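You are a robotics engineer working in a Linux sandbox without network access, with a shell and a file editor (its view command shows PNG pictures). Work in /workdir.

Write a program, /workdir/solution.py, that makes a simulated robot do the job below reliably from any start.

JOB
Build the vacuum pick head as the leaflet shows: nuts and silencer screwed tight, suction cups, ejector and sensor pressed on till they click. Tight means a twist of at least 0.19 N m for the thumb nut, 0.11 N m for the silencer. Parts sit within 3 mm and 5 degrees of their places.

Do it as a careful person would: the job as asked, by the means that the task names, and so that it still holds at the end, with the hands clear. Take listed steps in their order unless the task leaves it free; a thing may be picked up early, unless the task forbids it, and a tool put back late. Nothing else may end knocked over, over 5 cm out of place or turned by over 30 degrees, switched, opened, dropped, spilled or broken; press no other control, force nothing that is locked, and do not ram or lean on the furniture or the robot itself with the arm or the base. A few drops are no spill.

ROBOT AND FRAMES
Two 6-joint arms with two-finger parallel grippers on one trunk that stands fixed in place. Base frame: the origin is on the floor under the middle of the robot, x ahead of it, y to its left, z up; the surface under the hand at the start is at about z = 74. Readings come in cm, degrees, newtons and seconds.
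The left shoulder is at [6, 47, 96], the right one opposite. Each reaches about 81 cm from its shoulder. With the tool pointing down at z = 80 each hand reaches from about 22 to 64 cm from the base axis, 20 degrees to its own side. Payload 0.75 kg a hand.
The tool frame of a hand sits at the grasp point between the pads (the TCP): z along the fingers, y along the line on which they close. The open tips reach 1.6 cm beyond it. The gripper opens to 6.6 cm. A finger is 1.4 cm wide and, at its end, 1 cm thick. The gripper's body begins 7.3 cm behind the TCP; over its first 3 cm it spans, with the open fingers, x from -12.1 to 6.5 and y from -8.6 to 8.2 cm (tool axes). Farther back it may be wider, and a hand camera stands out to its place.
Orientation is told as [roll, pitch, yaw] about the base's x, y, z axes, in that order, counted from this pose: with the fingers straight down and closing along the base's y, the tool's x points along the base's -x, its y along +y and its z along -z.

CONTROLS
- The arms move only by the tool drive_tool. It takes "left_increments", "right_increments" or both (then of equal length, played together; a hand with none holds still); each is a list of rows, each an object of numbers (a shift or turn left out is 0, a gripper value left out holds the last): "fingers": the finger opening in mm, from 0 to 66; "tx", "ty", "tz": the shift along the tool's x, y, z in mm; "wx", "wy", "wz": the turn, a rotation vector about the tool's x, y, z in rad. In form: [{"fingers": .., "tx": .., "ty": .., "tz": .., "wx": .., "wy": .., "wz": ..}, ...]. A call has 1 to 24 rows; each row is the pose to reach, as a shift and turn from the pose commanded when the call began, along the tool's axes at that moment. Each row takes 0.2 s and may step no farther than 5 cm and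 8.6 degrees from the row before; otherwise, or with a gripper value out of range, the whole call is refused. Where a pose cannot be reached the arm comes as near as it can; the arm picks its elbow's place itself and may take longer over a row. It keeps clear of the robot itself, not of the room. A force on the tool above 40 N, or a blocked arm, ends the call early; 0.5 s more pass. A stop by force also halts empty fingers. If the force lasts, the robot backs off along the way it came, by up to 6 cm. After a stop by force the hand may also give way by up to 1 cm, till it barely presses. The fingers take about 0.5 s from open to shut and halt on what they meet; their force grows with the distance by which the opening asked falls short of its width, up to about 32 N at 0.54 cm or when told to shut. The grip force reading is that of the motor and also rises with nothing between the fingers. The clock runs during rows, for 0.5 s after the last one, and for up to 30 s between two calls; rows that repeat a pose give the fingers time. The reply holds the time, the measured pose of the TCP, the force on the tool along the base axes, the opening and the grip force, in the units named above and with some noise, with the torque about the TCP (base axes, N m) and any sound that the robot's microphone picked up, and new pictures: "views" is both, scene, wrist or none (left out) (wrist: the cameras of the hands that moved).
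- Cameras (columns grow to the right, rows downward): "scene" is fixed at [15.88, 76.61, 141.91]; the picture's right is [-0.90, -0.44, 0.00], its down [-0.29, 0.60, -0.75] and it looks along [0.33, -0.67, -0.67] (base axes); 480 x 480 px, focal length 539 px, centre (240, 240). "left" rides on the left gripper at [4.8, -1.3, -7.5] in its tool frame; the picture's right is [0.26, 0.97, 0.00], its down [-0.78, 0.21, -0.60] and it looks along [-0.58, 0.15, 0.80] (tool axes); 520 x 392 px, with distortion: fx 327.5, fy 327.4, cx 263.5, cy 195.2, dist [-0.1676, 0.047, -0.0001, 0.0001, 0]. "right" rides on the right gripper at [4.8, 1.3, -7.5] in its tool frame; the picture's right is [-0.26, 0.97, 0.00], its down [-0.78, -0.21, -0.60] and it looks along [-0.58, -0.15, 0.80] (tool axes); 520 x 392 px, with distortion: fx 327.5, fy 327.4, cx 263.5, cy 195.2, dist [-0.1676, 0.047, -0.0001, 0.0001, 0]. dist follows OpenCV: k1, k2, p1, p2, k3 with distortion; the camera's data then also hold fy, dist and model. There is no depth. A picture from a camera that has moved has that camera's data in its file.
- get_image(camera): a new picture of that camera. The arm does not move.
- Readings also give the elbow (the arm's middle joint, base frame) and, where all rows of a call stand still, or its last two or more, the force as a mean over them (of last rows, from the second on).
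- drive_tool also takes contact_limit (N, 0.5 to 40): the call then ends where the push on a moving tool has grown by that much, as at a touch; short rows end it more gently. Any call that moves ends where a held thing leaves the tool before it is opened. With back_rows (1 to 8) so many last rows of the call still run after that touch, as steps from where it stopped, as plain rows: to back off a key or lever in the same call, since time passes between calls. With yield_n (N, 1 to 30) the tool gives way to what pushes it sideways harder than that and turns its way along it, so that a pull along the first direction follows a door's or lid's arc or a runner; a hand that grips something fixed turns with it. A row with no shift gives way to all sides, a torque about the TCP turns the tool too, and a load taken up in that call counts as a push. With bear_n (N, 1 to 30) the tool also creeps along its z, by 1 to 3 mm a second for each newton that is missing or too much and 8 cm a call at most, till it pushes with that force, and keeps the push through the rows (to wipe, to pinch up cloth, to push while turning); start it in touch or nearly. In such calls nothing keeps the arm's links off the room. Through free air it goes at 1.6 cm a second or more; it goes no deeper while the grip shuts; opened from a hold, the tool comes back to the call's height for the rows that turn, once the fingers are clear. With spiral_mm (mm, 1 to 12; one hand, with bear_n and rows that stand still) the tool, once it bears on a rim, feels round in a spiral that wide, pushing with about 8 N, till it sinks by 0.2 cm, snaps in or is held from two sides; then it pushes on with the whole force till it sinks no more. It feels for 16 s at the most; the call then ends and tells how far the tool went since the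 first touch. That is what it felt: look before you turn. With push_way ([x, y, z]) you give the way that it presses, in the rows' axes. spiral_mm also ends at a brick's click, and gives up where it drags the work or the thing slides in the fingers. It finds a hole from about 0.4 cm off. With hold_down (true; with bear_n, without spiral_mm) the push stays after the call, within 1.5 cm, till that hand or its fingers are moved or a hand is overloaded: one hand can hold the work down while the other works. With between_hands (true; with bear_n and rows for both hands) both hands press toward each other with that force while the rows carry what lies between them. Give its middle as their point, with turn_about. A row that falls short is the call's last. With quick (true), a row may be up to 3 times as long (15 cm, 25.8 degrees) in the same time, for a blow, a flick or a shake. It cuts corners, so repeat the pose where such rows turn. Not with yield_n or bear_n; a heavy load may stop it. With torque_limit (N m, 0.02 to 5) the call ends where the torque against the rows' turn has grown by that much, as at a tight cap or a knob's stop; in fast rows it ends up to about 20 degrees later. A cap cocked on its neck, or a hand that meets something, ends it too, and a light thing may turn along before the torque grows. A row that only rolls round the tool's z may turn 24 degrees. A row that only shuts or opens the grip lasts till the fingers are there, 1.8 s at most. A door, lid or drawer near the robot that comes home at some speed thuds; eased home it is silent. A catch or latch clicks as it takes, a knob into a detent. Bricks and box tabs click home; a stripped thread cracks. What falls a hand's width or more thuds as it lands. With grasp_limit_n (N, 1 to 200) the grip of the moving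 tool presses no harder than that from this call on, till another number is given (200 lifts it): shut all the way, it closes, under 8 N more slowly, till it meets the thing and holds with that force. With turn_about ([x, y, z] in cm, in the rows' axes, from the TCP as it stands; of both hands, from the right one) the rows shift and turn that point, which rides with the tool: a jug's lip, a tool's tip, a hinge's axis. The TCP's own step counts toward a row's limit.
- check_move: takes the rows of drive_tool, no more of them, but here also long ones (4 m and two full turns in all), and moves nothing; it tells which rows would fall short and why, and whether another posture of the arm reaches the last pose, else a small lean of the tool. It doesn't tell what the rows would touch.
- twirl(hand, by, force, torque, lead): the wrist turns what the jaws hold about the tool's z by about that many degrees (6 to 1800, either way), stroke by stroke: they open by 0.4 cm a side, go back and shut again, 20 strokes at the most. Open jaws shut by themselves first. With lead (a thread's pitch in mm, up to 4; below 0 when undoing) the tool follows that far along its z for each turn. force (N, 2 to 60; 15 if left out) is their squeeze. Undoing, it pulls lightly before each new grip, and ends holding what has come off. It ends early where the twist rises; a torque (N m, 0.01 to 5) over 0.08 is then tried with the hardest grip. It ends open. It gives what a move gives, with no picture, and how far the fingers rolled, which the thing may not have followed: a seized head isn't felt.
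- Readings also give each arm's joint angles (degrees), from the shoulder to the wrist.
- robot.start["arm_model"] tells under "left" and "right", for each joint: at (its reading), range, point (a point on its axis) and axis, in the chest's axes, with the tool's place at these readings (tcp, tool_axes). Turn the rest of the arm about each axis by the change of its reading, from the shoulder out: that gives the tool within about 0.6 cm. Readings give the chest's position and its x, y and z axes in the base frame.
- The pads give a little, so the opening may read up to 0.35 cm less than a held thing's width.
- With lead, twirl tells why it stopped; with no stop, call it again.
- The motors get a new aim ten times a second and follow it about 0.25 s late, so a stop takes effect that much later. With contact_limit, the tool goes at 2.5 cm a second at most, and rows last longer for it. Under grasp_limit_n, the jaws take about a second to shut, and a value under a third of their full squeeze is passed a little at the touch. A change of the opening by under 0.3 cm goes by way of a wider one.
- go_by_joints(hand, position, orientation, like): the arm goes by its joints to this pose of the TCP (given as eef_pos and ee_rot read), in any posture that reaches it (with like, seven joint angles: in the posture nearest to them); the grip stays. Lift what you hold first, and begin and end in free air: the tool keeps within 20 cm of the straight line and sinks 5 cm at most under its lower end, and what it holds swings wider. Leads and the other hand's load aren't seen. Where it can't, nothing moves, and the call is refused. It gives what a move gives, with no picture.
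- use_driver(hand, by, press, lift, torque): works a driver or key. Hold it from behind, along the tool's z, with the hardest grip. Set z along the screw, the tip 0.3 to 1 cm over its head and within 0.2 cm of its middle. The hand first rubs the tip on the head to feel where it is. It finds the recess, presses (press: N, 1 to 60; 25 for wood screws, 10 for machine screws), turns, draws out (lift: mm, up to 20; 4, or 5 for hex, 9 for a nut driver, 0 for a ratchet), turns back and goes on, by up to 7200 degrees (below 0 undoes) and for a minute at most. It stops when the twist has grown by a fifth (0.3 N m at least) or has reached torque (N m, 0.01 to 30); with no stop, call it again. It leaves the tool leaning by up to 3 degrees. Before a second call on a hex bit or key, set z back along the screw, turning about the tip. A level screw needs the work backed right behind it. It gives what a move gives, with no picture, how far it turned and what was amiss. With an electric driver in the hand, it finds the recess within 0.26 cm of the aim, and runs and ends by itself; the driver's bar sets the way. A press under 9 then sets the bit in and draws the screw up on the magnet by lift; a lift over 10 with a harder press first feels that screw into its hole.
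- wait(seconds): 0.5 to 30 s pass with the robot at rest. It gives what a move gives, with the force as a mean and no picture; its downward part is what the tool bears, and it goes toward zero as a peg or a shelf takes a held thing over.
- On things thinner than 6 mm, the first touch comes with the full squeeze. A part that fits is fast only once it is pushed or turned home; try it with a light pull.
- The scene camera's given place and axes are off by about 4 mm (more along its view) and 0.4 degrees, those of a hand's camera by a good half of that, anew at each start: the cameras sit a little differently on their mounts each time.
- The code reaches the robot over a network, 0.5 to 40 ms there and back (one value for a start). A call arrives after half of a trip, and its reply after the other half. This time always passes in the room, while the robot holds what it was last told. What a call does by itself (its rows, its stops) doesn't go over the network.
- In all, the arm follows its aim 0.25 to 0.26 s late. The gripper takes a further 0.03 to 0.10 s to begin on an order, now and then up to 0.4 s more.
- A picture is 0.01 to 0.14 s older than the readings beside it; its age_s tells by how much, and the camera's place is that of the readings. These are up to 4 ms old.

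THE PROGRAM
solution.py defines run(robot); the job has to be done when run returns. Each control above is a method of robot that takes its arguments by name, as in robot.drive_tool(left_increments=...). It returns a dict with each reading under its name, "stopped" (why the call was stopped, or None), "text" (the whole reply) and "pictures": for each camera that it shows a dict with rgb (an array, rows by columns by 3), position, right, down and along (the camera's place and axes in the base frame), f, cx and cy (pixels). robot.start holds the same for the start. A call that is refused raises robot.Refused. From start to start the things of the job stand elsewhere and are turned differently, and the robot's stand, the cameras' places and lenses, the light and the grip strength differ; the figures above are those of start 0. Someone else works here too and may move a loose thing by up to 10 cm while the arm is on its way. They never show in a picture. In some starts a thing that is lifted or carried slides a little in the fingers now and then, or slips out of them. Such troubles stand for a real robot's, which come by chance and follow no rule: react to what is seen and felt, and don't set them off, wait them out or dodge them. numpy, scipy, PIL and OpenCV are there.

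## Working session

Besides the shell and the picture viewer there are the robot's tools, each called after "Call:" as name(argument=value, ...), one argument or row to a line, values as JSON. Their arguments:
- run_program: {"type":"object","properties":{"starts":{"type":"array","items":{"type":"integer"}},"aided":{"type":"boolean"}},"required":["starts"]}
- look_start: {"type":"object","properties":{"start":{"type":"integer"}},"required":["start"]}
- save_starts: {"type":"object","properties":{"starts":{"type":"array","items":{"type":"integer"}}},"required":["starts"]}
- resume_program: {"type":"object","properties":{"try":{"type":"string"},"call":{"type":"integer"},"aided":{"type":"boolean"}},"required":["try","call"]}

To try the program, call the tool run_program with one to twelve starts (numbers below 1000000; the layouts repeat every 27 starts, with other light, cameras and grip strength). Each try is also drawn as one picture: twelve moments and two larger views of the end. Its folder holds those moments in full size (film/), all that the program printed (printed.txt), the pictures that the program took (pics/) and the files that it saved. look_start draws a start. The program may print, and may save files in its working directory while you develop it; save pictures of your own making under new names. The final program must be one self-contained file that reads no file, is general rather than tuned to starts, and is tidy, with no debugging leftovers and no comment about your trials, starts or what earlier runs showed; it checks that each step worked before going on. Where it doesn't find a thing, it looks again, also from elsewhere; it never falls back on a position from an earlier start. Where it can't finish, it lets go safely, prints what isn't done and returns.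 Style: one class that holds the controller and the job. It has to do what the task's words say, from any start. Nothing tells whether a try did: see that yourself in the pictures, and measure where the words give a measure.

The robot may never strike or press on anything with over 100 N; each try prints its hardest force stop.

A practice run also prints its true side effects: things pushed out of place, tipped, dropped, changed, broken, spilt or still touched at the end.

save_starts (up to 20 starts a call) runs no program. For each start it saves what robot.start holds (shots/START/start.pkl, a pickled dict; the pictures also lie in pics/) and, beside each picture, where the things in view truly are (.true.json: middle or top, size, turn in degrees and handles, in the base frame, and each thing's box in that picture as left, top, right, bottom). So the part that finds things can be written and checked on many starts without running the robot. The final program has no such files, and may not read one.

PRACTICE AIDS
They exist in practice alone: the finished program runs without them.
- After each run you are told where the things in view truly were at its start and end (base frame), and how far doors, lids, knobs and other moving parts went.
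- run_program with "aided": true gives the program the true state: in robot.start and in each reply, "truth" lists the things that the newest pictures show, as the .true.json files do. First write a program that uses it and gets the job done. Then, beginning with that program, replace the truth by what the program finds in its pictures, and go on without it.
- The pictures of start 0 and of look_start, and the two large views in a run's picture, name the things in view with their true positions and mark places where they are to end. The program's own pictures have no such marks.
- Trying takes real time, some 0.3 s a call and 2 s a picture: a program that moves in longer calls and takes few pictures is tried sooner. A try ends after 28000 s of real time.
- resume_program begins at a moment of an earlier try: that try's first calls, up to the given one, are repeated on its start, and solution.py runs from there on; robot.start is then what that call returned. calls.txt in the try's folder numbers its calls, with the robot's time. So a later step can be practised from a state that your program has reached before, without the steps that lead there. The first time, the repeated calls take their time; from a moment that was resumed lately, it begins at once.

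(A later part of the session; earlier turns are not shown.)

```bash
cd /workdir && cat src/a_base.py src/b_vision.py
```

```text
"""Builds the vacuum pick head with two soft arms, guided by their wrist cameras.

Lengths are in cm and angles in radians. Poses are 4 x 4 matrices in the base frame; small
motions are 6-vectors (turn, shift).
"""
from dataclasses import dataclass, field
from functools import lru_cache

import cv2
import numpy as np
from scipy.spatial.transform import Rotation

DEG = np.pi / 180
HANDS = ("left", "right")
SIDE = {"left": 1, "right": -1}
TABLE = 74.0
UP = np.array([0.0, 0.0, 1.0])
TOOL_DOWN = np.diag([-1.0, 1.0, -1.0, 1.0])


# ---------------------------------------------------------------------------- rigid motions

def shift(x=0.0, y=0.0, z=0.0):
    pose = np.eye(4)
    pose[:3, 3] = x, y, z
    return pose


def turn(x=0.0, y=0.0, z=0.0):
    """The pose that turns by the rotation vector (x, y, z)."""
    pose = np.eye(4)
    pose[:3, :3] = cv2.Rodrigues(np.array([x, y, z], float))[0]
    return pose


def motion(vector):
    pose = turn(*vector[:3])
    pose[:3, 3] = vector[3:]
    return pose


def vector_of(pose):
    return np.r_[Rotation.from_matrix(pose[:3, :3]).as_rotvec(), pose[:3, 3]]


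def inverse(pose):
    result = np.eye(4)
    result[:3, :3] = pose[:3, :3].T
    result[:3, 3] = -pose[:3, :3].T @ pose[:3, 3]
    return result


def carry(pose, points):
    return np.asarray(points, float) @ pose[:3, :3].T + pose[:3, 3]


def adjoint(pose):
    """Maps a small motion in the axes of the pose to the same motion in its parent's axes."""
    result = np.zeros((6, 6))
    result[:3, :3] = result[3:, 3:] = pose[:3, :3]
    result[3:, :3] = np.cross(pose[:3, 3], pose[:3, :3].T).T
    return result


def norm(vectors):
    return np.linalg.norm(vectors, axis=-1)


def unit(vectors):
    vectors = np.asarray(vectors, float)
    return vectors / np.maximum(norm(vectors), 1e-12)[..., None]


def wrap(angle):
    return (angle + np.pi) % (2 * np.pi) - np.pi


def bearing(vector):
    return np.arctan2(vector[1], vector[0])


def angle_between(a, b):
    return np.arccos(np.clip(np.dot(unit(a), unit(b)), -1, 1))


def swing(a, b):
    """The least turn that takes the direction a to the direction b."""
    return turn(*unit(np.cross(a, b)) * angle_between(a, b))


def flat_pose(x, y, yaw, z=TABLE):
    return shift(x, y, z) @ turn(z=yaw)


def firmness(turns, shifts):
    """The information matrix of a pose known to these standard deviations."""
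    return np.diag(1 / np.r_[np.broadcast_to(turns, 3), np.broadcast_to(shifts, 3)] ** 2)


# ---------------------------------------------------------------------------- arm kinematics

UPPER_ARM, FOREARM, HAND_LENGTH, ELBOW_BEND = 30.59, 30.0, 19.98, 11.31 * DEG
FLANGE = turn(y=-np.pi / 2) @ TOOL_DOWN
JOINT_LOW = np.array([-130, -60, 8, -125, 14, -165]) * DEG
JOINT_HIGH = np.array([130, 68.5, 150, 125, 122, 165]) * DEG
JOINT_STIFFNESS = np.array([210, 460, 400, 60, 100, 60]) / DEG
SMALLEST_TRIM = np.array([0.025, 0.08, 0.08, 0.08, 0.08, 0.2]) * DEG


def arm_chain(shoulder, joints):
    """The tool's pose, and each joint's small motion per radian as a column, in base axes."""
    base = shift(*shoulder) @ turn(z=joints[0])
    elbow = base @ turn(y=joints[1] + ELBOW_BEND) @ shift(z=UPPER_ARM)
    wrist = elbow @ turn(y=joints[2] - ELBOW_BEND - np.pi / 2) @ shift(FOREARM) @ turn(joints[3])
    hand = wrist @ turn(y=joints[4]) @ turn(joints[5])
    links = ((base, 2), (base, 1), (elbow, 1), (wrist, 0), (wrist, 1), (hand, 0))
    axes = np.array([link[:3, column] for link, column in links])
    points = np.array([link[:3, 3] for link, _ in links])
    return hand @ shift(HAND_LENGTH) @ FLANGE, np.c_[axes, np.cross(points, axes)].T


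def arm_joints(shoulder, tools):
    """The joints, elbow up and wrist bent down, for one or many tool poses; NaN out of reach."""
    x, y, z = np.moveaxis(tools[..., :3, 3] - HAND_LENGTH * tools[..., :3, 2] - shoulder, -1, 0)
    azimuth, radius = np.arctan2(y, x), np.hypot(x, y)
    span = np.hypot(radius, z)
    cosine = (UPPER_ARM ** 2 + span ** 2 - FOREARM ** 2) / (2 * UPPER_ARM * span)
    upper = np.arctan2(z, radius) + np.arccos(np.where(cosine < 1, cosine, np.nan))
    lower = np.arctan2(z - UPPER_ARM * np.sin(upper), radius - UPPER_ARM * np.cos(upper))
    ahead = np.stack([np.cos(azimuth) * np.cos(lower), np.sin(azimuth) * np.cos(lower),
                      np.sin(lower)], -1)
    across = np.stack([-np.sin(azimuth), np.cos(azimuth), 0 * azimuth], -1)
    hand = np.stack([ahead, across, np.cross(ahead, across)], -2) @ tools[..., :3, :3]
    hand = hand @ FLANGE[:3, :3].T
    return np.stack([azimuth, np.pi / 2 - upper - ELBOW_BEND, upper + ELBOW_BEND - lower,
                     np.arctan2(hand[..., 1, 0], -hand[..., 2, 0]),
                     np.arccos(np.clip(hand[..., 0, 0], -1, 1)),
                     np.arctan2(hand[..., 0, 1], hand[..., 0, 2])], -1)


def joint_lead(joints, rising):
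    """How far a joint's command must lead it, against friction and sag, to keep it moving."""
    radius = UPPER_ARM * np.sin(joints[1] + ELBOW_BEND) + FOREARM * np.sin(joints[1] + joints[2])
    return DEG * np.where(rising, [0.12, -0.1, 0.35, 0.12, 0.15, 0.15],
                          [-0.12, -0.1 - 0.048 * radius, -0.35, -0.12, -0.15, -0.15])

# ---------------------------------------------------------------------------- pictures

BRIGHTER = np.array([0.58, 0.58, 0.58])
BLUER = np.array([-0.8, 0.0, 0.6])
ANY_STEP = np.zeros(3)


@dataclass
class Shot:
    """A picture with the table's grey scaled to 1, and the state of the arm that took it."""
    rgb: np.ndarray
    lens: tuple
    camera: np.ndarray
    hidden: np.ndarray
    hand: str = None
    joints: np.ndarray = None
    reading: np.ndarray = None
    gap: float = 0.0


@dataclass
class Fit:
    """A model's pose in a camera's axes, what the edges tell of it, and how many of them match."""
    pose: np.ndarray
    information: np.ndarray
    share: float = 0.0
    count: int = 0


def project(lens, points):
    """Pixels of points given in the camera's axes; far off the picture for those out of view."""
    fx, fy, cx, cy, k1, k2 = lens
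    plane = points[..., :2] / np.maximum(points[..., 2:], 0.2)
    square = np.minimum((plane ** 2).sum(-1, keepdims=True), 2.0)
    return plane * (1 + k1 * square + k2 * square ** 2) * (fx, fy) + (cx, cy)


def sight_lines(lens, pixels):
    fx, fy, cx, cy, k1, k2 = lens
    plane = bent = (np.asarray(pixels, float) - (cx, cy)) / (fx, fy)
    for _ in range(10):
        square = (plane ** 2).sum(-1, keepdims=True)
        plane = bent / (1 + k1 * square + k2 * square ** 2)
    return np.concatenate([plane, np.ones_like(plane[..., :1])], -1)


def pixels_of(shot, points):
    return project(shot.lens, carry(inverse(shot.camera), points))


def on_level(shot, pixels, z):
    """Where the lines of sight through these pixels meet the level z."""
    lines = sight_lines(shot.lens, pixels) @ shot.camera[:3, :3].T
    eye = shot.camera[:3, 3]
    return eye + lines * (z - eye[2]) / np.minimum(lines[..., 2:], -1e-3)


def sample(image, pixels, outside=0.0):
    """The image's values at an (n, m, 2) array of pixels."""
    return cv2.remap(image, pixels.astype(np.float32), None, cv2.INTER_LINEAR,
                     borderMode=cv2.BORDER_CONSTANT, borderValue=(outside,) * 3)


def paint_hull(mask, pixels, value=1):
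    corners = np.clip(pixels * 8, -2e4, 2e4).astype(np.int32)
    cv2.fillConvexPoly(mask, cv2.convexHull(corners), value, shift=3)


def grown(mask, pixels):
    return cv2.dilate(mask, np.ones((2 * pixels + 1,) * 2, np.uint8))


def top_view(shot, low, high, z, step):
    """The picture redrawn as a map of the level z, indexed [x, y], and where it is known."""
    x, y = np.meshgrid(np.arange(low[0], high[0], step), np.arange(low[1], high[1], step),
                       indexing="ij")
    pixels = pixels_of(shot, np.stack([x, y, np.full_like(x, z)], -1))
    return sample(shot.rgb, pixels), sample(shot.hidden, pixels, 1) == 0


def blueness(rgb):
    return (rgb[..., 2] - rgb[..., 0]) / (rgb.sum(-1) + 0.3)


def trace_edges(shot, hidden, seen, tangents, steps, reach):
    """Looks for the picture's edge across each model edge, within reach pixels.

    Going to the left of its tangent, as seen by the camera, an edge must show the given step in
    colour. Returns the pixels found, the normals, which were in view and which were found.
    """
    pixels = project(shot.lens, seen)
    along = unit(project(shot.lens, seen + 0.01 * tangents) - pixels)
    normals = np.c_[along[:, 1], -along[:, 0]]
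    pitch = max(0.5, reach / 12)
    offsets = np.arange(-round(reach / pitch) - 3, round(reach / pitch) + 4) * pitch
    track = pixels[:, None] + offsets[:, None] * normals[:, None]
    colours = sum(sample(shot.rgb, track + side * along[:, None]) for side in (-1, 0, 1)) / 3
    covered = sample(hidden, track, 1) > 0
    change = colours[:, 4:] - colours[:, :-4]
    strength = norm(change)
    wrong = np.einsum("nsc,nc->ns", change, steps) < 0.15 * strength * norm(steps)[:, None]
    middle = strength[:, 1:-1]
    peak = (middle >= strength[:, :-2]) & (middle > strength[:, 2:]) & (middle > 0.035)
    peak &= ~(wrong[:, 1:-1] | covered[:, 1:-5] | covered[:, 5:-1])
    merit = peak * np.sqrt(middle) * np.exp(-0.7 * (offsets[3:-3] / reach) ** 2)
    best, rows = merit.argmax(1), np.arange(len(seen))
    before, at, after = (strength[rows, best + i] for i in range(3))
    fine = 0.5 * (before - after) / np.minimum(before - 2 * at + after, -1e-9)
    found = pixels + (offsets[best + 3] + pitch * fine)[:, None] * normals
    centre = len(offsets) // 2
    in_view = ~covered[:, centre - 2:centre + 3].any(1) & (seen[:, 2] > 1)
    return found, normals, in_view, in_view & peak[rows, best]


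def fit_model(shot, edges_of, guess, prior, reaches, hidden=None, anchor=None):
    """Moves a model, posed in the camera's axes, till its edges lie on those of the picture.

    edges_of(eye) gives the points, tangents and colour steps of the edges seen from a place in
    the model's axes; prior is the information that ties the pose to the anchor.
    """
    hidden = shot.hidden if hidden is None else hidden
    anchor = guess if anchor is None else anchor
    fit = Fit(guess, np.zeros((6, 6)))
    for reach in reaches:
        points, tangents, steps = edges_of(inverse(fit.pose)[:3, 3])
        if len(points) < 8:
            return Fit(guess, np.zeros((6, 6)))
        found, normals, in_view, good = trace_edges(
            shot, hidden, carry(fit.pose, points), tangents @ fit.pose[:3, :3].T, steps, reach)
        if good.sum() < 8:
            return Fit(guess, np.zeros((6, 6)))
        points, found, normals = points[good], found[good], normals[good]
        scale = max(0.4, reach / 4)
        for _ in range(4):
            seen = carry(fit.pose, points)
            pixels = project(shot.lens, seen)
            misses = ((found - pixels) * normals).sum(1)
            nudged = project(shot.lens, seen + 1e-3 * fit.pose[:3, :3].T[:, None])
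            slopes = ((nudged - pixels) * normals).sum(2).T / 1e-3
            slopes = np.c_[np.cross(points, slopes), slopes]
            weights = 1 / (scale ** 2 + misses ** 2)
            fit.information = slopes.T @ (slopes * weights[:, None])
            pull = slopes.T @ (weights * misses) - prior @ vector_of(inverse(anchor) @ fit.pose)
            fit.pose = fit.pose @ motion(np.linalg.solve(fit.information + prior, pull))
        fit.count = int((np.abs(misses) < 0.8).sum())
        fit.share = fit.count / in_view.sum()
    return fit


# ---------------------------------------------------------------------------- edge models

def line_edge(start, end, step, spacing=0.5):
    start, end = np.asarray(start, float), np.asarray(end, float)
    count = max(2, int(norm(end - start) / spacing))
    points = start + (end - start) * (np.arange(count)[:, None] + 1) / (count + 1)
    return points, np.tile(unit(end - start), (count, 1)), np.tile(step, (count, 1))


def circle_edge(centre, radius, step, count=20):
    """A level circle; step is the change of colour into it, seen from above."""
    angles = np.arange(count) * 2 * np.pi / count
    spokes = np.c_[np.cos(angles), np.sin(angles), np.zeros(count)]
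    return np.add(centre, radius * spokes), np.cross(UP, spokes), np.tile(step, (count, 1))


def rectangle_edges(low, high, z, step, spacing=0.5):
    corners = [(low[0], low[1], z), (high[0], low[1], z), (high[0], high[1], z),
               (low[0], high[1], z)]
    return [line_edge(corners[i - 1], corners[i], step, spacing) for i in range(4)]


def joined(edges):
    return tuple(np.concatenate(column) for column in zip(*edges))


def behind_box(eye, points, box):
    """Which points the box hides from the eye."""
    rays = eye - points + 1e-9
    a, b = (np.add(box[0], 0.04) - points) / rays, (np.add(box[1], -0.04) - points) / rays
    leave = np.maximum(a, b).min(1)
    return (np.minimum(a, b).max(1) < leave) & (leave > 0)


def box_corners(box):
    return np.array([(x, y, z) for x in (box[0][0], box[1][0]) for y in (box[0][1], box[1][1])
                     for z in (box[0][2], box[1][2])])


# ---------------------------------------------------------------------------- the gripper

FINGER_OUTLINE = (((1.539, 1.779, -2.0), (0.812, 0.213, 1.627)),
                  ((0.526, -0.007, 1.627), (-0.158, -0.013, 1.62)),
                  ((-0.158, -0.013, 1.62), (-2.206, 0.559, -4.0)))
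FINGER_BLADE = np.array([(0.82, 0, 1.63), (0.82, 0.21, 1.63), (-0.16, 0, 1.63),
                         (-0.16, 0.2, 1.63), (1.95, 2.65, -4.0), (2.2, 0.2, -4.3),
                         (-3.2, 0.8, -6.7), (-3.2, 2.6, -6.7), (1.0, 2.6, -6.7)])
FINGER_KNUCKLE = np.array([(1.65 + 1.15 * np.cos(a), y, -4.9 + 1.15 * np.sin(a))
                           for a in np.arange(12) * np.pi / 6 for y in (0.45, 2.7)]
                          + [(x, y, -7.0) for x in (0.0, 2.2) for y in (0.6, 2.7)])


def on_finger(points, gap, side):
    return np.add(points, (0, gap / 2, 0)) * (1, side, 1)


def finger_edges(gap):
    return joined([line_edge(*on_finger(ends, gap, side)[::side], -BRIGHTER, 0.2)
                   for side in (1, -1) for ends in FINGER_OUTLINE])


def finger_mask(lens, shape, mount, gap, margin):
    mask = np.zeros(shape, np.uint8)
    for side in (1, -1):
        for piece in (FINGER_BLADE, FINGER_KNUCKLE):
            corners = carry(inverse(mount), on_finger(piece, gap, side))
            between = np.linspace(corners[:, None], corners[None], 5).reshape(-1, 3)
            paint_hull(mask, project(lens, between))
    return grown(mask, margin)


# ---------------------------------------------------------------------------- the body

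PLATE = ((-14.5, -5.65, 0.0), (14.5, 5.65, 0.6))
BAR = ((-14.0, -4.6, 0.6), (14.0, -1.0, 2.6))
BLOCK = ((-7.5, 1.6, 0.6), (7.5, 5.0, 2.45))
BAR_Y, BLOCK_Y, WASHER_TOP, STUD_TOP = -2.8, 3.3, 2.93, 4.8
PORT_XS, STUD_XS = (-7.5, -2.5, 2.5, 7.5), (-12.4, 12.4)
EJECTOR_X, SENSOR_X = -5.5, 5.5


@lru_cache
def body_edge_sets():
    """The edges along the top and the foot of bar and block, and those of the holes."""
    tops = (rectangle_edges(*BAR, BAR[1][2], BLUER)
            + rectangle_edges(*BLOCK, BLOCK[1][2], -BRIGHTER))
    feet = (rectangle_edges(*BAR, BAR[0][2], BLUER)
            + rectangle_edges(*BLOCK, BLOCK[0][2], -BRIGHTER))
    holes = [circle_edge((x, BAR_Y, BAR[1][2]), 0.63, -BRIGHTER) for x in PORT_XS]
    holes += [circle_edge((x, BAR_Y, WASHER_TOP), 0.8, ANY_STEP) for x in STUD_XS]
    holes += [circle_edge((x, BLOCK_Y, BLOCK[1][2]), radius, -BRIGHTER)
              for x, radius in ((EJECTOR_X, 0.65), (0.0, 0.515))]
    return joined(tops), joined(feet), joined(holes)


def body_edges(eye, details=True):
    """The body's outline as seen from the eye; with details also its inner edges and holes."""
    tops, feet, holes = body_edge_sets()
    facing = (np.cross(tops[1], UP) * (eye - tops[0])).sum(1) > 0
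    sets = [[column[~facing] for column in tops], [column[facing] for column in feet]]
    if details:
        sets += [holes, (tops[0][facing], tops[1][facing], 0 * tops[2][facing])]
    points, tangents, steps = joined(sets)
    seen = ~behind_box(eye, points, BAR) & ~behind_box(eye, points, BLOCK)
    return points[seen], tangents[seen], steps[seen]


def search_body(shot, centre, radius, yaws):
    """The flat pose near centre that best explains the blue and the black, and its merit."""
    step, half = 0.4, 16.0
    low = np.asarray(centre[:2]) - radius - half
    rgb, known = top_view(shot, low, low + 2 * (radius + half), TABLE + 2.3, step)
    tint, light = blueness(rgb), rgb.mean(2)
    blue = tint - np.median(np.append(tint[known & (light > 0.7)], 0)) > 0.075
    dark = ~blue & (light < 0.7)
    maps = np.dstack([(2.0 * blue - 1) * known, (2.0 * dark - 1) * known]).astype(np.float32)
    grid = np.stack(np.meshgrid(*[np.arange(-half, half + step / 2, step)] * 2, indexing="ij"), -1)
    best = (-np.inf, None)
    for yaw in yaws:
        x, y = np.moveaxis(grid @ turn(z=yaw)[:2, :2], -1, 0)
        bar = np.maximum(np.abs(x) - BAR[1][0], np.abs(y - BAR_Y) - 1.8)
        block = (np.abs(x) < BLOCK[1][0]) & (np.abs(y - BLOCK_Y) < 1.7)
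        pattern = np.dstack([(bar < 0) - 0.3 * ((bar > 0.8) & (bar < 2.0)), 0.4 * block])
        merits = cv2.matchTemplate(maps, pattern.astype(np.float32), cv2.TM_CCORR) * step ** 2
        i, j = np.unravel_index(merits.argmax(), merits.shape)
        if merits[i, j] > best[0]:
            best = merits[i, j], flat_pose(*(low + half + step * np.array([i, j])), yaw)
    return best[1], best[0] / 145
```

```bash
cd /workdir && cat src/c_parts.py src/d_ctrl.py
```

```text
# ---------------------------------------------------------------------------- the loose parts

@dataclass(frozen=True)
class Kind:
    """A sort of part. Its frame lies at the middle of its underside, z up as it is mounted."""
    name: str
    count: int
    profile: tuple
    tint: tuple = (0.0, 0.0, 0.0)

    @property
    def height(self):
        return self.profile[-1][1]

    @property
    def radius(self):
        return max(radius for radius, _ in self.profile)


STEM = Kind("stem", 4, ((0.55, 0), (0.55, 1.2), (0.95, 1.2), (0.95, 1.45), (0.6, 1.45), (0.6, 4.2),
                        (0.25, 4.55), (0.25, 5.1), (0.15, 5.2)), (0.55, 0.25, -0.8))
CUP = Kind("cup", 4, ((0.75, 0), (0.75, 0.7), (1.08, 1.0), (1.08, 1.2), (0.85, 1.4), (1.15, 1.8),
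                      (1.15, 1.9)), (-0.65, 0.75, -0.1))
NUT = Kind("nut", 2, ((0.6, 0), (0.6, 0.4), (1.22, 0.4), (1.22, 1.5)))
SILENCER = Kind("silencer", 1, ((0.45, 0), (0.45, 1.0), (1.22, 1.0), (1.22, 4.35), (1.05, 4.5)))
EJECTOR = Kind("ejector", 1, ((0.55, 0), (0.55, 1.2), (0.93, 1.2), (0.93, 3.1), (0.83, 3.2)),
               (0.8, -0.25, -0.55))
SENSOR = Kind("sensor", 1, ((0.7, 0), (0.7, 1.2), (1.4, 1.2), (1.4, 3.3)), (0.5, 0.3, -0.8))
STRIP = Kind("strip", 1, ((1.4, 0), (1.4, 0.8)))
SENSOR_BOX = ((-1.36, -1.06, 1.24), (1.36, 1.06, 3.26))
STRIP_BOX = ((-13.7, -1.4, 0.0), (13.7, 1.4, 0.8))


def turned_edges(kind, eye):
    """The outline of a part that is round about its z, as seen from the eye."""
    profile = np.array(kind.profile)
    edges = [circle_edge((0, 0, z), radius, kind.tint, int(12 + 30 * radius))
             for radius, z in profile]
    for (r0, z0), (r1, z1) in zip(profile, profile[1:]):
        if z1 > z0:
            cosine = (r0 - (r1 - r0) / (z1 - z0) * (z0 - eye[2])) / max(norm(eye[:2]), 1e-6)
            for angle in bearing(eye) + np.arccos([cosine, cosine][:2 * int(abs(cosine) < 1)]) * (
                    (1, -1) if abs(cosine) < 1 else 1):
                spoke = np.array([np.cos(angle), np.sin(angle), 0])
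                edges.append(line_edge(r0 * spoke + z0 * UP, r1 * spoke + z1 * UP, kind.tint, 0.15))
    points, tangents, steps = joined(edges)
    sight = unit(eye - points)
    rays = points[:, None] + np.linspace(-4, 4, 121)[:, None] * sight[:, None]
    width = np.interp(rays[..., 2], profile[:, 1], profile[:, 0], left=0, right=0)
    grazing = (norm(rays[..., :2]) > width - 0.015).all(1)
    inward = (np.cross(sight, tangents) * points * (-1, -1, 0)).sum(1)
    top = (points[:, 2] > kind.height - 1e-6) & (eye[2] > kind.height) & (kind is not STEM)
    beyond = points + 0.05 * unit(np.cross(sight, tangents)) * -np.sign(inward)[:, None]
    rays = rays + (beyond - points)[:, None]
    width = np.interp(rays[..., 2], profile[:, 1], profile[:, 0], left=0, right=0)
    outline = grazing & (norm(rays[..., :2]) > width).all(1)
    steps = steps * outline[:, None]
    keep = outline | (top & (kind is not EJECTOR))
    return points[keep], (tangents * np.sign(inward)[:, None])[keep], steps[keep]


def box_outline(box, eye, step, spacing):
    """The edges of a box that lie between a face turned to the eye and one turned away."""
    box, edges = np.array(box), []
    facing = np.array([eye < box[0], eye > box[1]])
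    for axis in range(3):
        a, b = (axis + 1) % 3, (axis + 2) % 3
        for i, j in ((0, 0), (0, 1), (1, 0), (1, 1)):
            if facing[i, a] != facing[j, b]:
                ends = box.copy()
                ends[:, a], ends[:, b] = box[i, a], box[j, b]
                inward = np.cross(eye - ends[0], ends[1] - ends[0]) @ (box.mean(0) - ends[0])
                edges.append(line_edge(*ends[::1 if inward > 0 else -1], step, spacing))
    return edges


def part_edges(kind, eye):
    """All that is to be seen of a part's edges from the eye."""
    above = eye[2] > kind.height + 0.15 * norm(eye)
    if kind is SENSOR:
        edges = box_outline(SENSOR_BOX, eye, kind.tint, 0.15)
        edges += rectangle_edges((-1.1, -0.8), (1.1, 0.8), 3.3, -BRIGHTER, 0.15) * bool(above)
    elif kind is STRIP:
        edges = box_outline(STRIP_BOX, eye, ANY_STEP, 0.5)
        edges += [circle_edge((x, 0, kind.height), 0.7 if x in PORT_XS else 0.37, -BRIGHTER, 16)
                  for x in PORT_XS + STUD_XS] * bool(above)
    else:
        edges = [turned_edges(kind, eye)]
        edges += [circle_edge((0, 0, kind.height), 0.3, -BRIGHTER)] * bool(above and kind is NUT)
    return joined(edges)

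# ---------------------------------------------------------------------------- controller and job

class Unfinished(Exception):
    """The job cannot go on."""


class Setback(Exception):
    """One attempt at a step has failed; the step may be tried again."""


class PickHeadBuilder:
    """Calibrates both arms on the body, finds the parts and mounts them in the leaflet's order."""

    def __init__(self, robot):
        self.robot = robot
        self.state = dict(robot.start)
        self.random = np.random.default_rng(0)
        self.shoulder = {hand: np.add(robot.start["chest position"],
                                      robot.start["arm_model"][hand]["point"][1])
                         for hand in HANDS}
        self.aim = {hand: self.first_aim(hand) for hand in HANDS}
        self.stated_mount = {
            hand: inverse(self.reading(hand)) @ self.stated_camera(robot.start["pictures"][hand])
            for hand in HANDS}
        self.mount = dict(self.stated_mount)
        self.offsets = {hand: np.zeros(6) for hand in HANDS}
        self.grey = {name: self.table_grey(picture["rgb"])
                     for name, picture in robot.start["pictures"].items()}
        self.lens, self.blind = {}, {}
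        for hand in HANDS:
            shot = self.shot_from(hand, robot.start["pictures"][hand])
            self.lens[hand], self.blind[hand] = shot.lens, grown(shot.hidden, 6)
            cv2.rectangle(self.blind[hand], (0, 0), shot.hidden.shape[::-1], 1, 30)
        self.body = None
        self.init_job()

    # ------------------------------------------------------------------------ readings

    def call(self, control, **arguments):
        reply = getattr(self.robot, control)(**arguments)
        self.state.update(reply)
        for hand in HANDS:
            if "commanded pose is now the measured one" in (reply["stopped"] or ""):
                self.aim[hand] = self.reading(hand)
        return reply

    def reading(self, hand):
        """The tool's pose as the motors tell it."""
        pose = shift(*self.state[hand + "_eef_pos"])
        pose[:3, :3] = Rotation.from_euler("xyz", self.state[hand + "_ee_rot"], True).as_matrix()
        return pose @ TOOL_DOWN

    def first_aim(self, hand):
        """The pose commanded at the start: the one read, less the arm's sag."""
        joints = arm_joints(self.shoulder[hand], self.reading(hand))
        return arm_chain(self.shoulder[hand], joints - (0, 0.72 * DEG, 0, 0, 0, 0))[0]

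    def joints(self, hand):
        angles = np.delete(self.state[hand + "_joint angles"], 2) * DEG
        angles[[0, 3, 5]] *= -SIDE[hand]
        return angles

    def gap(self, hand):
        return self.state[hand + "_finger_gap"]

    def corrected(self, hand, joints, reading):
        """The true pose of the tool for this reading."""
        true, read = (arm_chain(self.shoulder[hand], joints + extra)[0]
                      for extra in (self.offsets[hand], 0))
        return true @ inverse(read) @ reading

    def tool(self, hand):
        return self.corrected(hand, self.joints(hand), self.reading(hand))

    def joints_for(self, hand, tools):
        """What the joints read when the tool truly has this pose, or these poses."""
        return arm_joints(self.shoulder[hand], tools) - self.offsets[hand]

    def reaches(self, hand, tools):
        joints = self.joints_for(hand, tools)
        return ((joints > JOINT_LOW) & (joints < JOINT_HIGH)).all(-1)

    # ------------------------------------------------------------------------ pictures

    @staticmethod
    def stated_camera(picture):
        pose = shift(*picture["position"])
        axes = np.array([picture[axis] for axis in ("right", "down", "along")]).T
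        pose[:3, :3] = Rotation.from_matrix(axes).as_matrix()
        return pose

    @staticmethod
    def table_grey(rgb):
        """The commonest colour among a picture's brighter pixels."""
        colours = rgb[::4, ::4].reshape(-1, 3).astype(float)
        colours = colours[colours.mean(1) > 0.55 * np.percentile(colours.mean(1), 90)]
        grey = np.median(colours, 0)
        for width in (40, 25, 15, 15):
            weights = np.exp(-(norm(colours - grey) / width) ** 2) + 1e-12
            grey = weights @ colours / weights.sum()
        return grey

    def shot_from(self, name, picture):
        rgb = (picture["rgb"] / self.grey[name]).astype(np.float32)
        lens = (picture["f"], picture.get("fy", picture["f"]), picture["cx"], picture["cy"],
                *picture.get("dist", (0, 0))[:2])
        if name not in HANDS:
            return Shot(rgb, lens, self.stated_camera(picture), np.zeros(rgb.shape[:2], np.uint8))
        hidden = finger_mask(lens, rgb.shape[:2], self.mount[name], self.gap(name), 2)
        return Shot(rgb, lens, self.tool(name) @ self.mount[name], hidden, name,
                    self.joints(name), self.reading(name), self.gap(name))

    def look(self, name):
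        return self.shot_from(name, self.call("get_image", camera=name)["pictures"][name])

    # ------------------------------------------------------------------------ motion

    def drive(self, hand, aims, fingers=None, **options):
        """Commands these poses, one a row; returns the reply of the last call."""
        while True:
            rows = []
            for aim in aims[:20]:
                step = vector_of(inverse(self.aim[hand]) @ aim) * (1, 1, 1, 10, 10, 10)
                rows.append(dict(zip(("wx", "wy", "wz", "tx", "ty", "tz"), map(float, step))))
                if fingers is not None:
                    rows[-1]["fingers"] = float(np.clip(10 * fingers, 0, 66))
            before, self.aim[hand], aims = self.aim[hand], aims[:20][-1], aims[20:]
            try:
                reply = self.call("drive_tool", **{hand + "_increments": rows}, **options)
            except self.robot.Refused as refusal:
                self.aim[hand] = before
                raise Setback(f"a move was refused: {refusal}") from refusal
            if reply["stopped"] or not aims:
                return reply

    def follow(self, hand, path, pace=4.0, rest=1, push=None, **options):
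        """Leads the joints along a path of readings, at pace cm a row, allowing for friction.

        With push, a force in base axes, the commands end as far beyond the path as gives that
        force. Without, the way is free, and what the joints miss corrects the known command.
        """
        shoulder = self.shoulder[hand]
        place, command = self.joints_for(hand, self.tool(hand)), arm_joints(shoulder, self.aim[hand])
        stations, moved = [command], np.zeros(6, bool)
        for goal in path:
            moving = np.abs(goal - place) > SMALLEST_TRIM
            command = np.where(moving, goal + joint_lead(goal, goal > place), command)
            place, moved = np.where(moving, goal, place), moved | moving
            stations.append(command)
        if push is not None:
            stations.append(command + self.levers(hand)[3:].T @ push / JOINT_STIFFNESS)
        reply = self.drive(hand, self.rows_along(hand, stations, pace, rest), **options)
        if push is None and not reply["stopped"]:
            miss = self.joints_for(hand, self.tool(hand)) - place
            self.aim[hand] = arm_chain(shoulder, command + 0.8 * miss * moved)[0]
        return reply

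    def rows_along(self, hand, stations, pace, rest):
        """Poses along a path of joint commands, no farther apart than a row may step."""
        dense = np.concatenate([np.linspace(a, b, 2 + int(np.abs(b - a).max() / (1.0 * DEG)))[1:]
                                for a, b in zip(stations, stations[1:])])
        poses = [self.aim[hand]] + [arm_chain(self.shoulder[hand], joints)[0] for joints in dense]
        rows = [poses[0]]
        for pose, following in zip(poses[1:], poses[2:]):
            step = inverse(rows[-1]) @ following
            if norm(step[:3, 3]) > pace or np.trace(step) < 2 + 2 * np.cos(8.3 * DEG):
                rows.append(pose)
        return rows[1:] + [poses[-1]] * (1 + rest)

    def slide(self, hand, tool, pace=2.0, **options):
        """Moves the tool straight to a nearby pose."""
        start = self.tool(hand)
        whole = vector_of(inverse(start) @ tool)
        count = 1 + int(max(norm(whole[3:]) / 1.5, norm(whole[:3]) / (6 * DEG)))
        path = self.joints_for(hand, np.array([start @ motion(whole * (i + 1) / count)
                                               for i in range(count)]))
        if np.isnan(path).any():
            raise Setback("a pose is out of reach")
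        return self.follow(hand, path, pace, **options)

    def settle(self, hand, tool, across=0.06, upright=0.2, tries=6):
        """Trims the joints till the tool truly rests at the pose.

        Once height and lean are right, only the joints with little friction are used.
        """
        for attempt in range(tries + 1):
            now = self.tool(hand)
            miss = np.r_[vector_of(tool @ inverse(now))[:3], tool[:3, 3] - now[:3, 3]]
            roughly = abs(miss[5]) < upright and norm(miss[:2]) < 1.1 * DEG
            if roughly and norm(miss[3:5]) < across and abs(miss[2]) < (0.2 + 3 * across) * DEG:
                return True
            if attempt == tries:
                return False
            place = self.joints_for(hand, now)
            free, rows = ([0, 4, 5], [2, 3, 4]) if roughly else (list(range(6)),) * 2
            change = np.zeros(6)
            change[free] = np.linalg.solve(self.levers(hand)[np.ix_(rows, free)], miss[rows])
            if not np.abs(change).max() < 12 * DEG:
                raise Setback("the arm does not come to its pose")
            if self.follow(hand, [place + change], 2.0, 0)["stopped"]:
                return False

    def levers(self, hand):
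        """The tool's small motion about its own place for a radian of each joint, as columns."""
        tool, screws = arm_chain(self.shoulder[hand], self.joints(hand) + self.offsets[hand])
        return adjoint(shift(*-tool[:3, 3])) @ screws

    def stance(self, hand, tool):
        """A tool pose as azimuth, radius and height about the shoulder, lean and spin."""
        offset = tool[:3, 3] - self.shoulder[hand]
        azimuth = bearing(offset)
        local = turn(z=-azimuth) @ tool
        lean = swing(-UP, local[:3, 2])
        spin = bearing((TOOL_DOWN @ lean.T @ local)[:3, 0])
        return np.r_[azimuth, norm(offset[:2]), tool[2, 3], vector_of(lean)[:2], spin]

    def tool_at(self, hand, stance):
        azimuth, radius, z, lean_x, lean_y, spin = stance
        return (flat_pose(*self.shoulder[hand][:2], azimuth, z) @ shift(radius)
                @ turn(lean_x, lean_y) @ TOOL_DOWN @ turn(z=spin))

    def travel(self, hand, tool, **options):
        """Moves the tool to a pose, rising on the way as far as is needed to clear everything."""
        start, end = self.stance(hand, self.tool(hand)), self.stance(hand, tool)
        for floor in TABLE + np.array([0.0, 10, 13, 16, 20, 25]):
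            corners = [start, start.copy(), end.copy(), end]
            corners[1][2], corners[2][2] = max(start[2], floor), max(end[2], floor)
            stances = np.concatenate([
                np.linspace(a, b, 2 + int(np.abs((b - a) * (25, .5, .5, 10, 10, 10)).max()))[1:]
                for a, b in zip(corners, corners[1:]) if np.any(a != b)] or [[end]])
            tools = np.array([self.tool_at(hand, stance) for stance in stances])
            if self.way_is_clear(hand, tools):
                break
        path = self.joints_for(hand, tools)
        path = path[~np.isnan(path).any(1)]
        reply = self.follow(hand, path, **options)
        if reply["stopped"]:
            raise Setback("the arm was stopped on its way: " + reply["stopped"])
        return reply

    def park(self, hand):
        """Takes a hand out of the other one's way, over its own side of the table."""
        rest = self.tool_at(hand, (0.0, 24.0, TABLE + 26, 0.0, 0.0, 0.0))
        if norm(self.tool(hand)[:3, 3] - rest[:3, 3]) > 3:
            self.travel(hand, rest)

    # ------------------------------------------------------------------------ calibration

    def calibration_slopes(self, hand, joints, body):
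        """How the body's pose, as seen, changes with joint offsets, camera mount and body."""
        tool, screws = arm_chain(self.shoulder[hand], joints + self.offsets[hand])
        slopes = np.zeros((6, 27))
        first = 12 * HANDS.index(hand)
        slopes[:, first:first + 6] = -adjoint(inverse(body)) @ screws
        slopes[:, first + 6:first + 12] = -adjoint(inverse(body) @ tool @ self.mount[hand])
        slopes[2:5, 24:] = np.eye(3)
        return slopes

    def solve_calibration(self, views, finger_fits):
        """Fits joint offsets, camera mounts and the body's place to all views of the body.

        Returns the covariance of the result and each view's misfit.
        """
        joint_prior = np.diag(1 / (np.array([1.5, 1.0, 1.5, 3.0, 3.0, 3.0]) * DEG) ** 2)
        mount_prior = firmness(0.25 * DEG, (0.15, 0.15, 0.35))
        for _ in range(8):
            information, pull, misfits = np.zeros((27, 27)), np.zeros(27), []
            information[24:, 24:] = np.diag([10, 0.05, 0.05])
            for first, hand in zip((0, 12), HANDS):
                arm, mount = slice(first, first + 6), slice(first + 6, first + 12)
                information[arm, arm] += joint_prior
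                pull[arm] -= joint_prior @ self.offsets[hand]
                ties = [(self.stated_mount[hand], mount_prior)] + finger_fits[hand]
                for target, weight in ties:
                    information[mount, mount] += weight
                    pull[mount] += weight @ vector_of(inverse(self.mount[hand]) @ target)
            for shot, fit, weight in views:
                camera = self.corrected(shot.hand, shot.joints, shot.reading) @ self.mount[shot.hand]
                miss = vector_of(inverse(self.body) @ camera @ fit.pose)
                slopes = self.calibration_slopes(shot.hand, shot.joints, self.body)
                misfits.append(np.sqrt(miss @ weight @ miss / 6))
                weight = weight / (1 + (misfits[-1] / 3) ** 2)
                information += slopes.T @ weight @ slopes
                pull += slopes.T @ weight @ miss
            change = np.linalg.solve(information, pull)
            for first, hand in zip((0, 12), HANDS):
                self.offsets[hand] = self.offsets[hand] + change[first:first + 6]
                self.mount[hand] = self.mount[hand] @ motion(change[first + 6:first + 12])
            self.body = self.body @ motion(np.r_[0, 0, change[24:], 0])
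        return np.linalg.inv(information), np.array(misfits)

    def fit_fingers(self, shot):
        """The camera's mount as the outline of the fingers shows it, and its information."""
        fit = fit_model(shot, lambda eye: finger_edges(shot.gap), inverse(self.mount[shot.hand]),
                        firmness(0.3 * DEG, 0.4), (14, 8, 4, 2, 2), np.zeros_like(shot.hidden))
        if fit.share < 0.6:
            return []
        mount = inverse(fit.pose)
        spread = np.linalg.inv(fit.information + firmness(5 * DEG, 5.0))
        spread += np.linalg.inv(firmness(0.5 * DEG, 0.04))
        to_camera = adjoint(fit.pose)
        return [(mount, np.linalg.inv(to_camera @ spread @ to_camera.T))]

    def body_views(self, hand):
        """Tool poses in free air from which the camera has the body ahead of the fingertips."""
        centre, views = carry(self.body, (0, 0, 2)), []
        towards = bearing(centre - self.shoulder[hand])
        for _ in range(1500):
            azimuth = towards + self.random.uniform(-50, 50) * DEG
            eye = carry(flat_pose(*self.shoulder[hand][:2], azimuth),
                        (self.random.uniform(18, 58), 0, self.random.uniform(19, 34)))
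            ahead = unit(centre - eye)
            right = unit(np.cross(UP, ahead))
            camera = shift(*eye)
            camera[:3, :3] = np.c_[right, np.cross(ahead, right), ahead]
            camera = (camera @ turn(z=self.random.uniform(-100, 100) * DEG)
                      @ turn(self.random.uniform(-18, 5) * DEG))
            if 24 < norm(centre - eye) < 46 and ahead[2] < -0.5:
                views.append(camera @ inverse(self.mount[hand]))
        views = np.array(views).reshape(-1, 4, 4)
        joints = self.joints_for(hand, views)
        easy = ((np.abs(joints[:, 3]) < 75 * DEG) & (np.abs(joints[:, 5]) < 130 * DEG)
                & (joints[:, 4] > 25 * DEG) & (joints[:, 2] > 25 * DEG))
        outline = carry(self.body, body_edge_sets()[0][0])
        return [view for view in views[easy & self.reaches(hand, views) & self.in_free_air(views)]
                if self.share_in_view(hand, view, outline) > 0.9]

    def share_in_view(self, hand, tool, points):
        """How many of the points the camera would see well, past the open fingers."""
        pixels = project(self.lens[hand], carry(inverse(tool @ self.mount[hand]), points))
        return (sample(self.blind[hand], pixels[None], 1) == 0).mean()

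    @staticmethod
    def in_free_air(tools):
        """Which tool poses keep the gripper above all that may stand on or behind the table."""
        corners = np.einsum("nij,kj->nki", tools, [(0, 0, 1.6, 1), (6.5, 0, -7.3, 1),
                                                   (-12, 0, -8, 1), (0, 8.5, -7.3, 1),
                                                   (0, -8.5, -7.3, 1)])
        heights = corners[..., 2] - TABLE
        return ((heights > 11) & (corners[..., 0] < 52 + 0.6 * heights)).all(1)

    def find_body(self, shots):
        """A first, rough place of the body from pictures of the whole table."""
        found = [search_body(shot, (45, 0), 30, np.arange(0, 360, 6) * DEG) for shot in shots]
        body, merit = max(found, key=lambda pair: pair[1])
        return body if merit > 0.45 else None

    def measure_body(self, shot, spread):
        """The body's pose in this picture, whose camera is known only to the given spread."""
        yaw = bearing(self.body[:3, 0])
        rough, merit = search_body(shot, self.body[:3, 3], 12, yaw + np.arange(-12, 13, 3) * DEG)
        if merit < 0.4:
            return None
        guess = inverse(shot.camera) @ rough
        prior = np.linalg.inv(spread + np.linalg.inv(firmness(1 * DEG, 1.0)))
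        fit = fit_model(shot, lambda eye: body_edges(eye, False), guess, prior, (16, 10, 6, 4))
        fit = fit_model(shot, body_edges, fit.pose, firmness(10 * DEG, 5.0), (5, 3, 2, 2))
        return fit if fit.share > 0.6 and fit.count > 100 else None

    def calibrate(self):
        """Learns how far the joints' readings and the cameras' stated places are off."""
        views, finger_fits = [], {hand: [] for hand in HANDS}
        covariance, misfits = self.solve_calibration(views, finger_fits)
        for hand in sorted(HANDS, key=lambda name: -SIDE[name] * self.body[1, 3]):
            self.park(self.other(hand))
            candidates, good = self.body_views(hand), 0
            for _ in range(min(16, len(candidates))):
                slopes = [self.calibration_slopes(hand, self.joints_for(hand, view), self.body)
                          for view in candidates]
                spreads = [slope @ covariance @ slope.T for slope in slopes]
                gains = [np.linalg.slogdet(np.eye(6) + firmness(0.15 * DEG, 0.06) @ spread)[1]
                         - 0.04 * norm(view[:3, 3] - self.body[:3, 3])
                         for view, spread in zip(candidates, spreads)]
                choice = int(np.argmax(gains))
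                self.travel(hand, candidates.pop(choice), fingers=6.6 if good < 5 else 4.0)
                shot = self.look(hand)
                finger_fits[hand] += self.fit_fingers(shot)
                fit = self.measure_body(shot, spreads[choice])
                if fit is not None:
                    to_body = adjoint(inverse(fit.pose))
                    spread = to_body @ np.linalg.inv(firmness(0.06 * DEG, 0.03)) @ to_body.T
                    spread += 2 * np.linalg.inv(fit.information + firmness(10 * DEG, 5.0))
                    views.append((shot, fit, np.linalg.inv(spread)))
                    good += 1
                covariance, misfits = self.solve_calibration(views, finger_fits)
                if good == 7:
                    break
        self.dbg = views, finger_fits, misfits, covariance
        return all(sum(misfit < 3 for (shot, *_), misfit in zip(views, misfits)
                       if shot.hand == hand) >= 5 for hand in HANDS)

    @staticmethod
    def other(hand):
        return HANDS[1 - HANDS.index(hand)]
```

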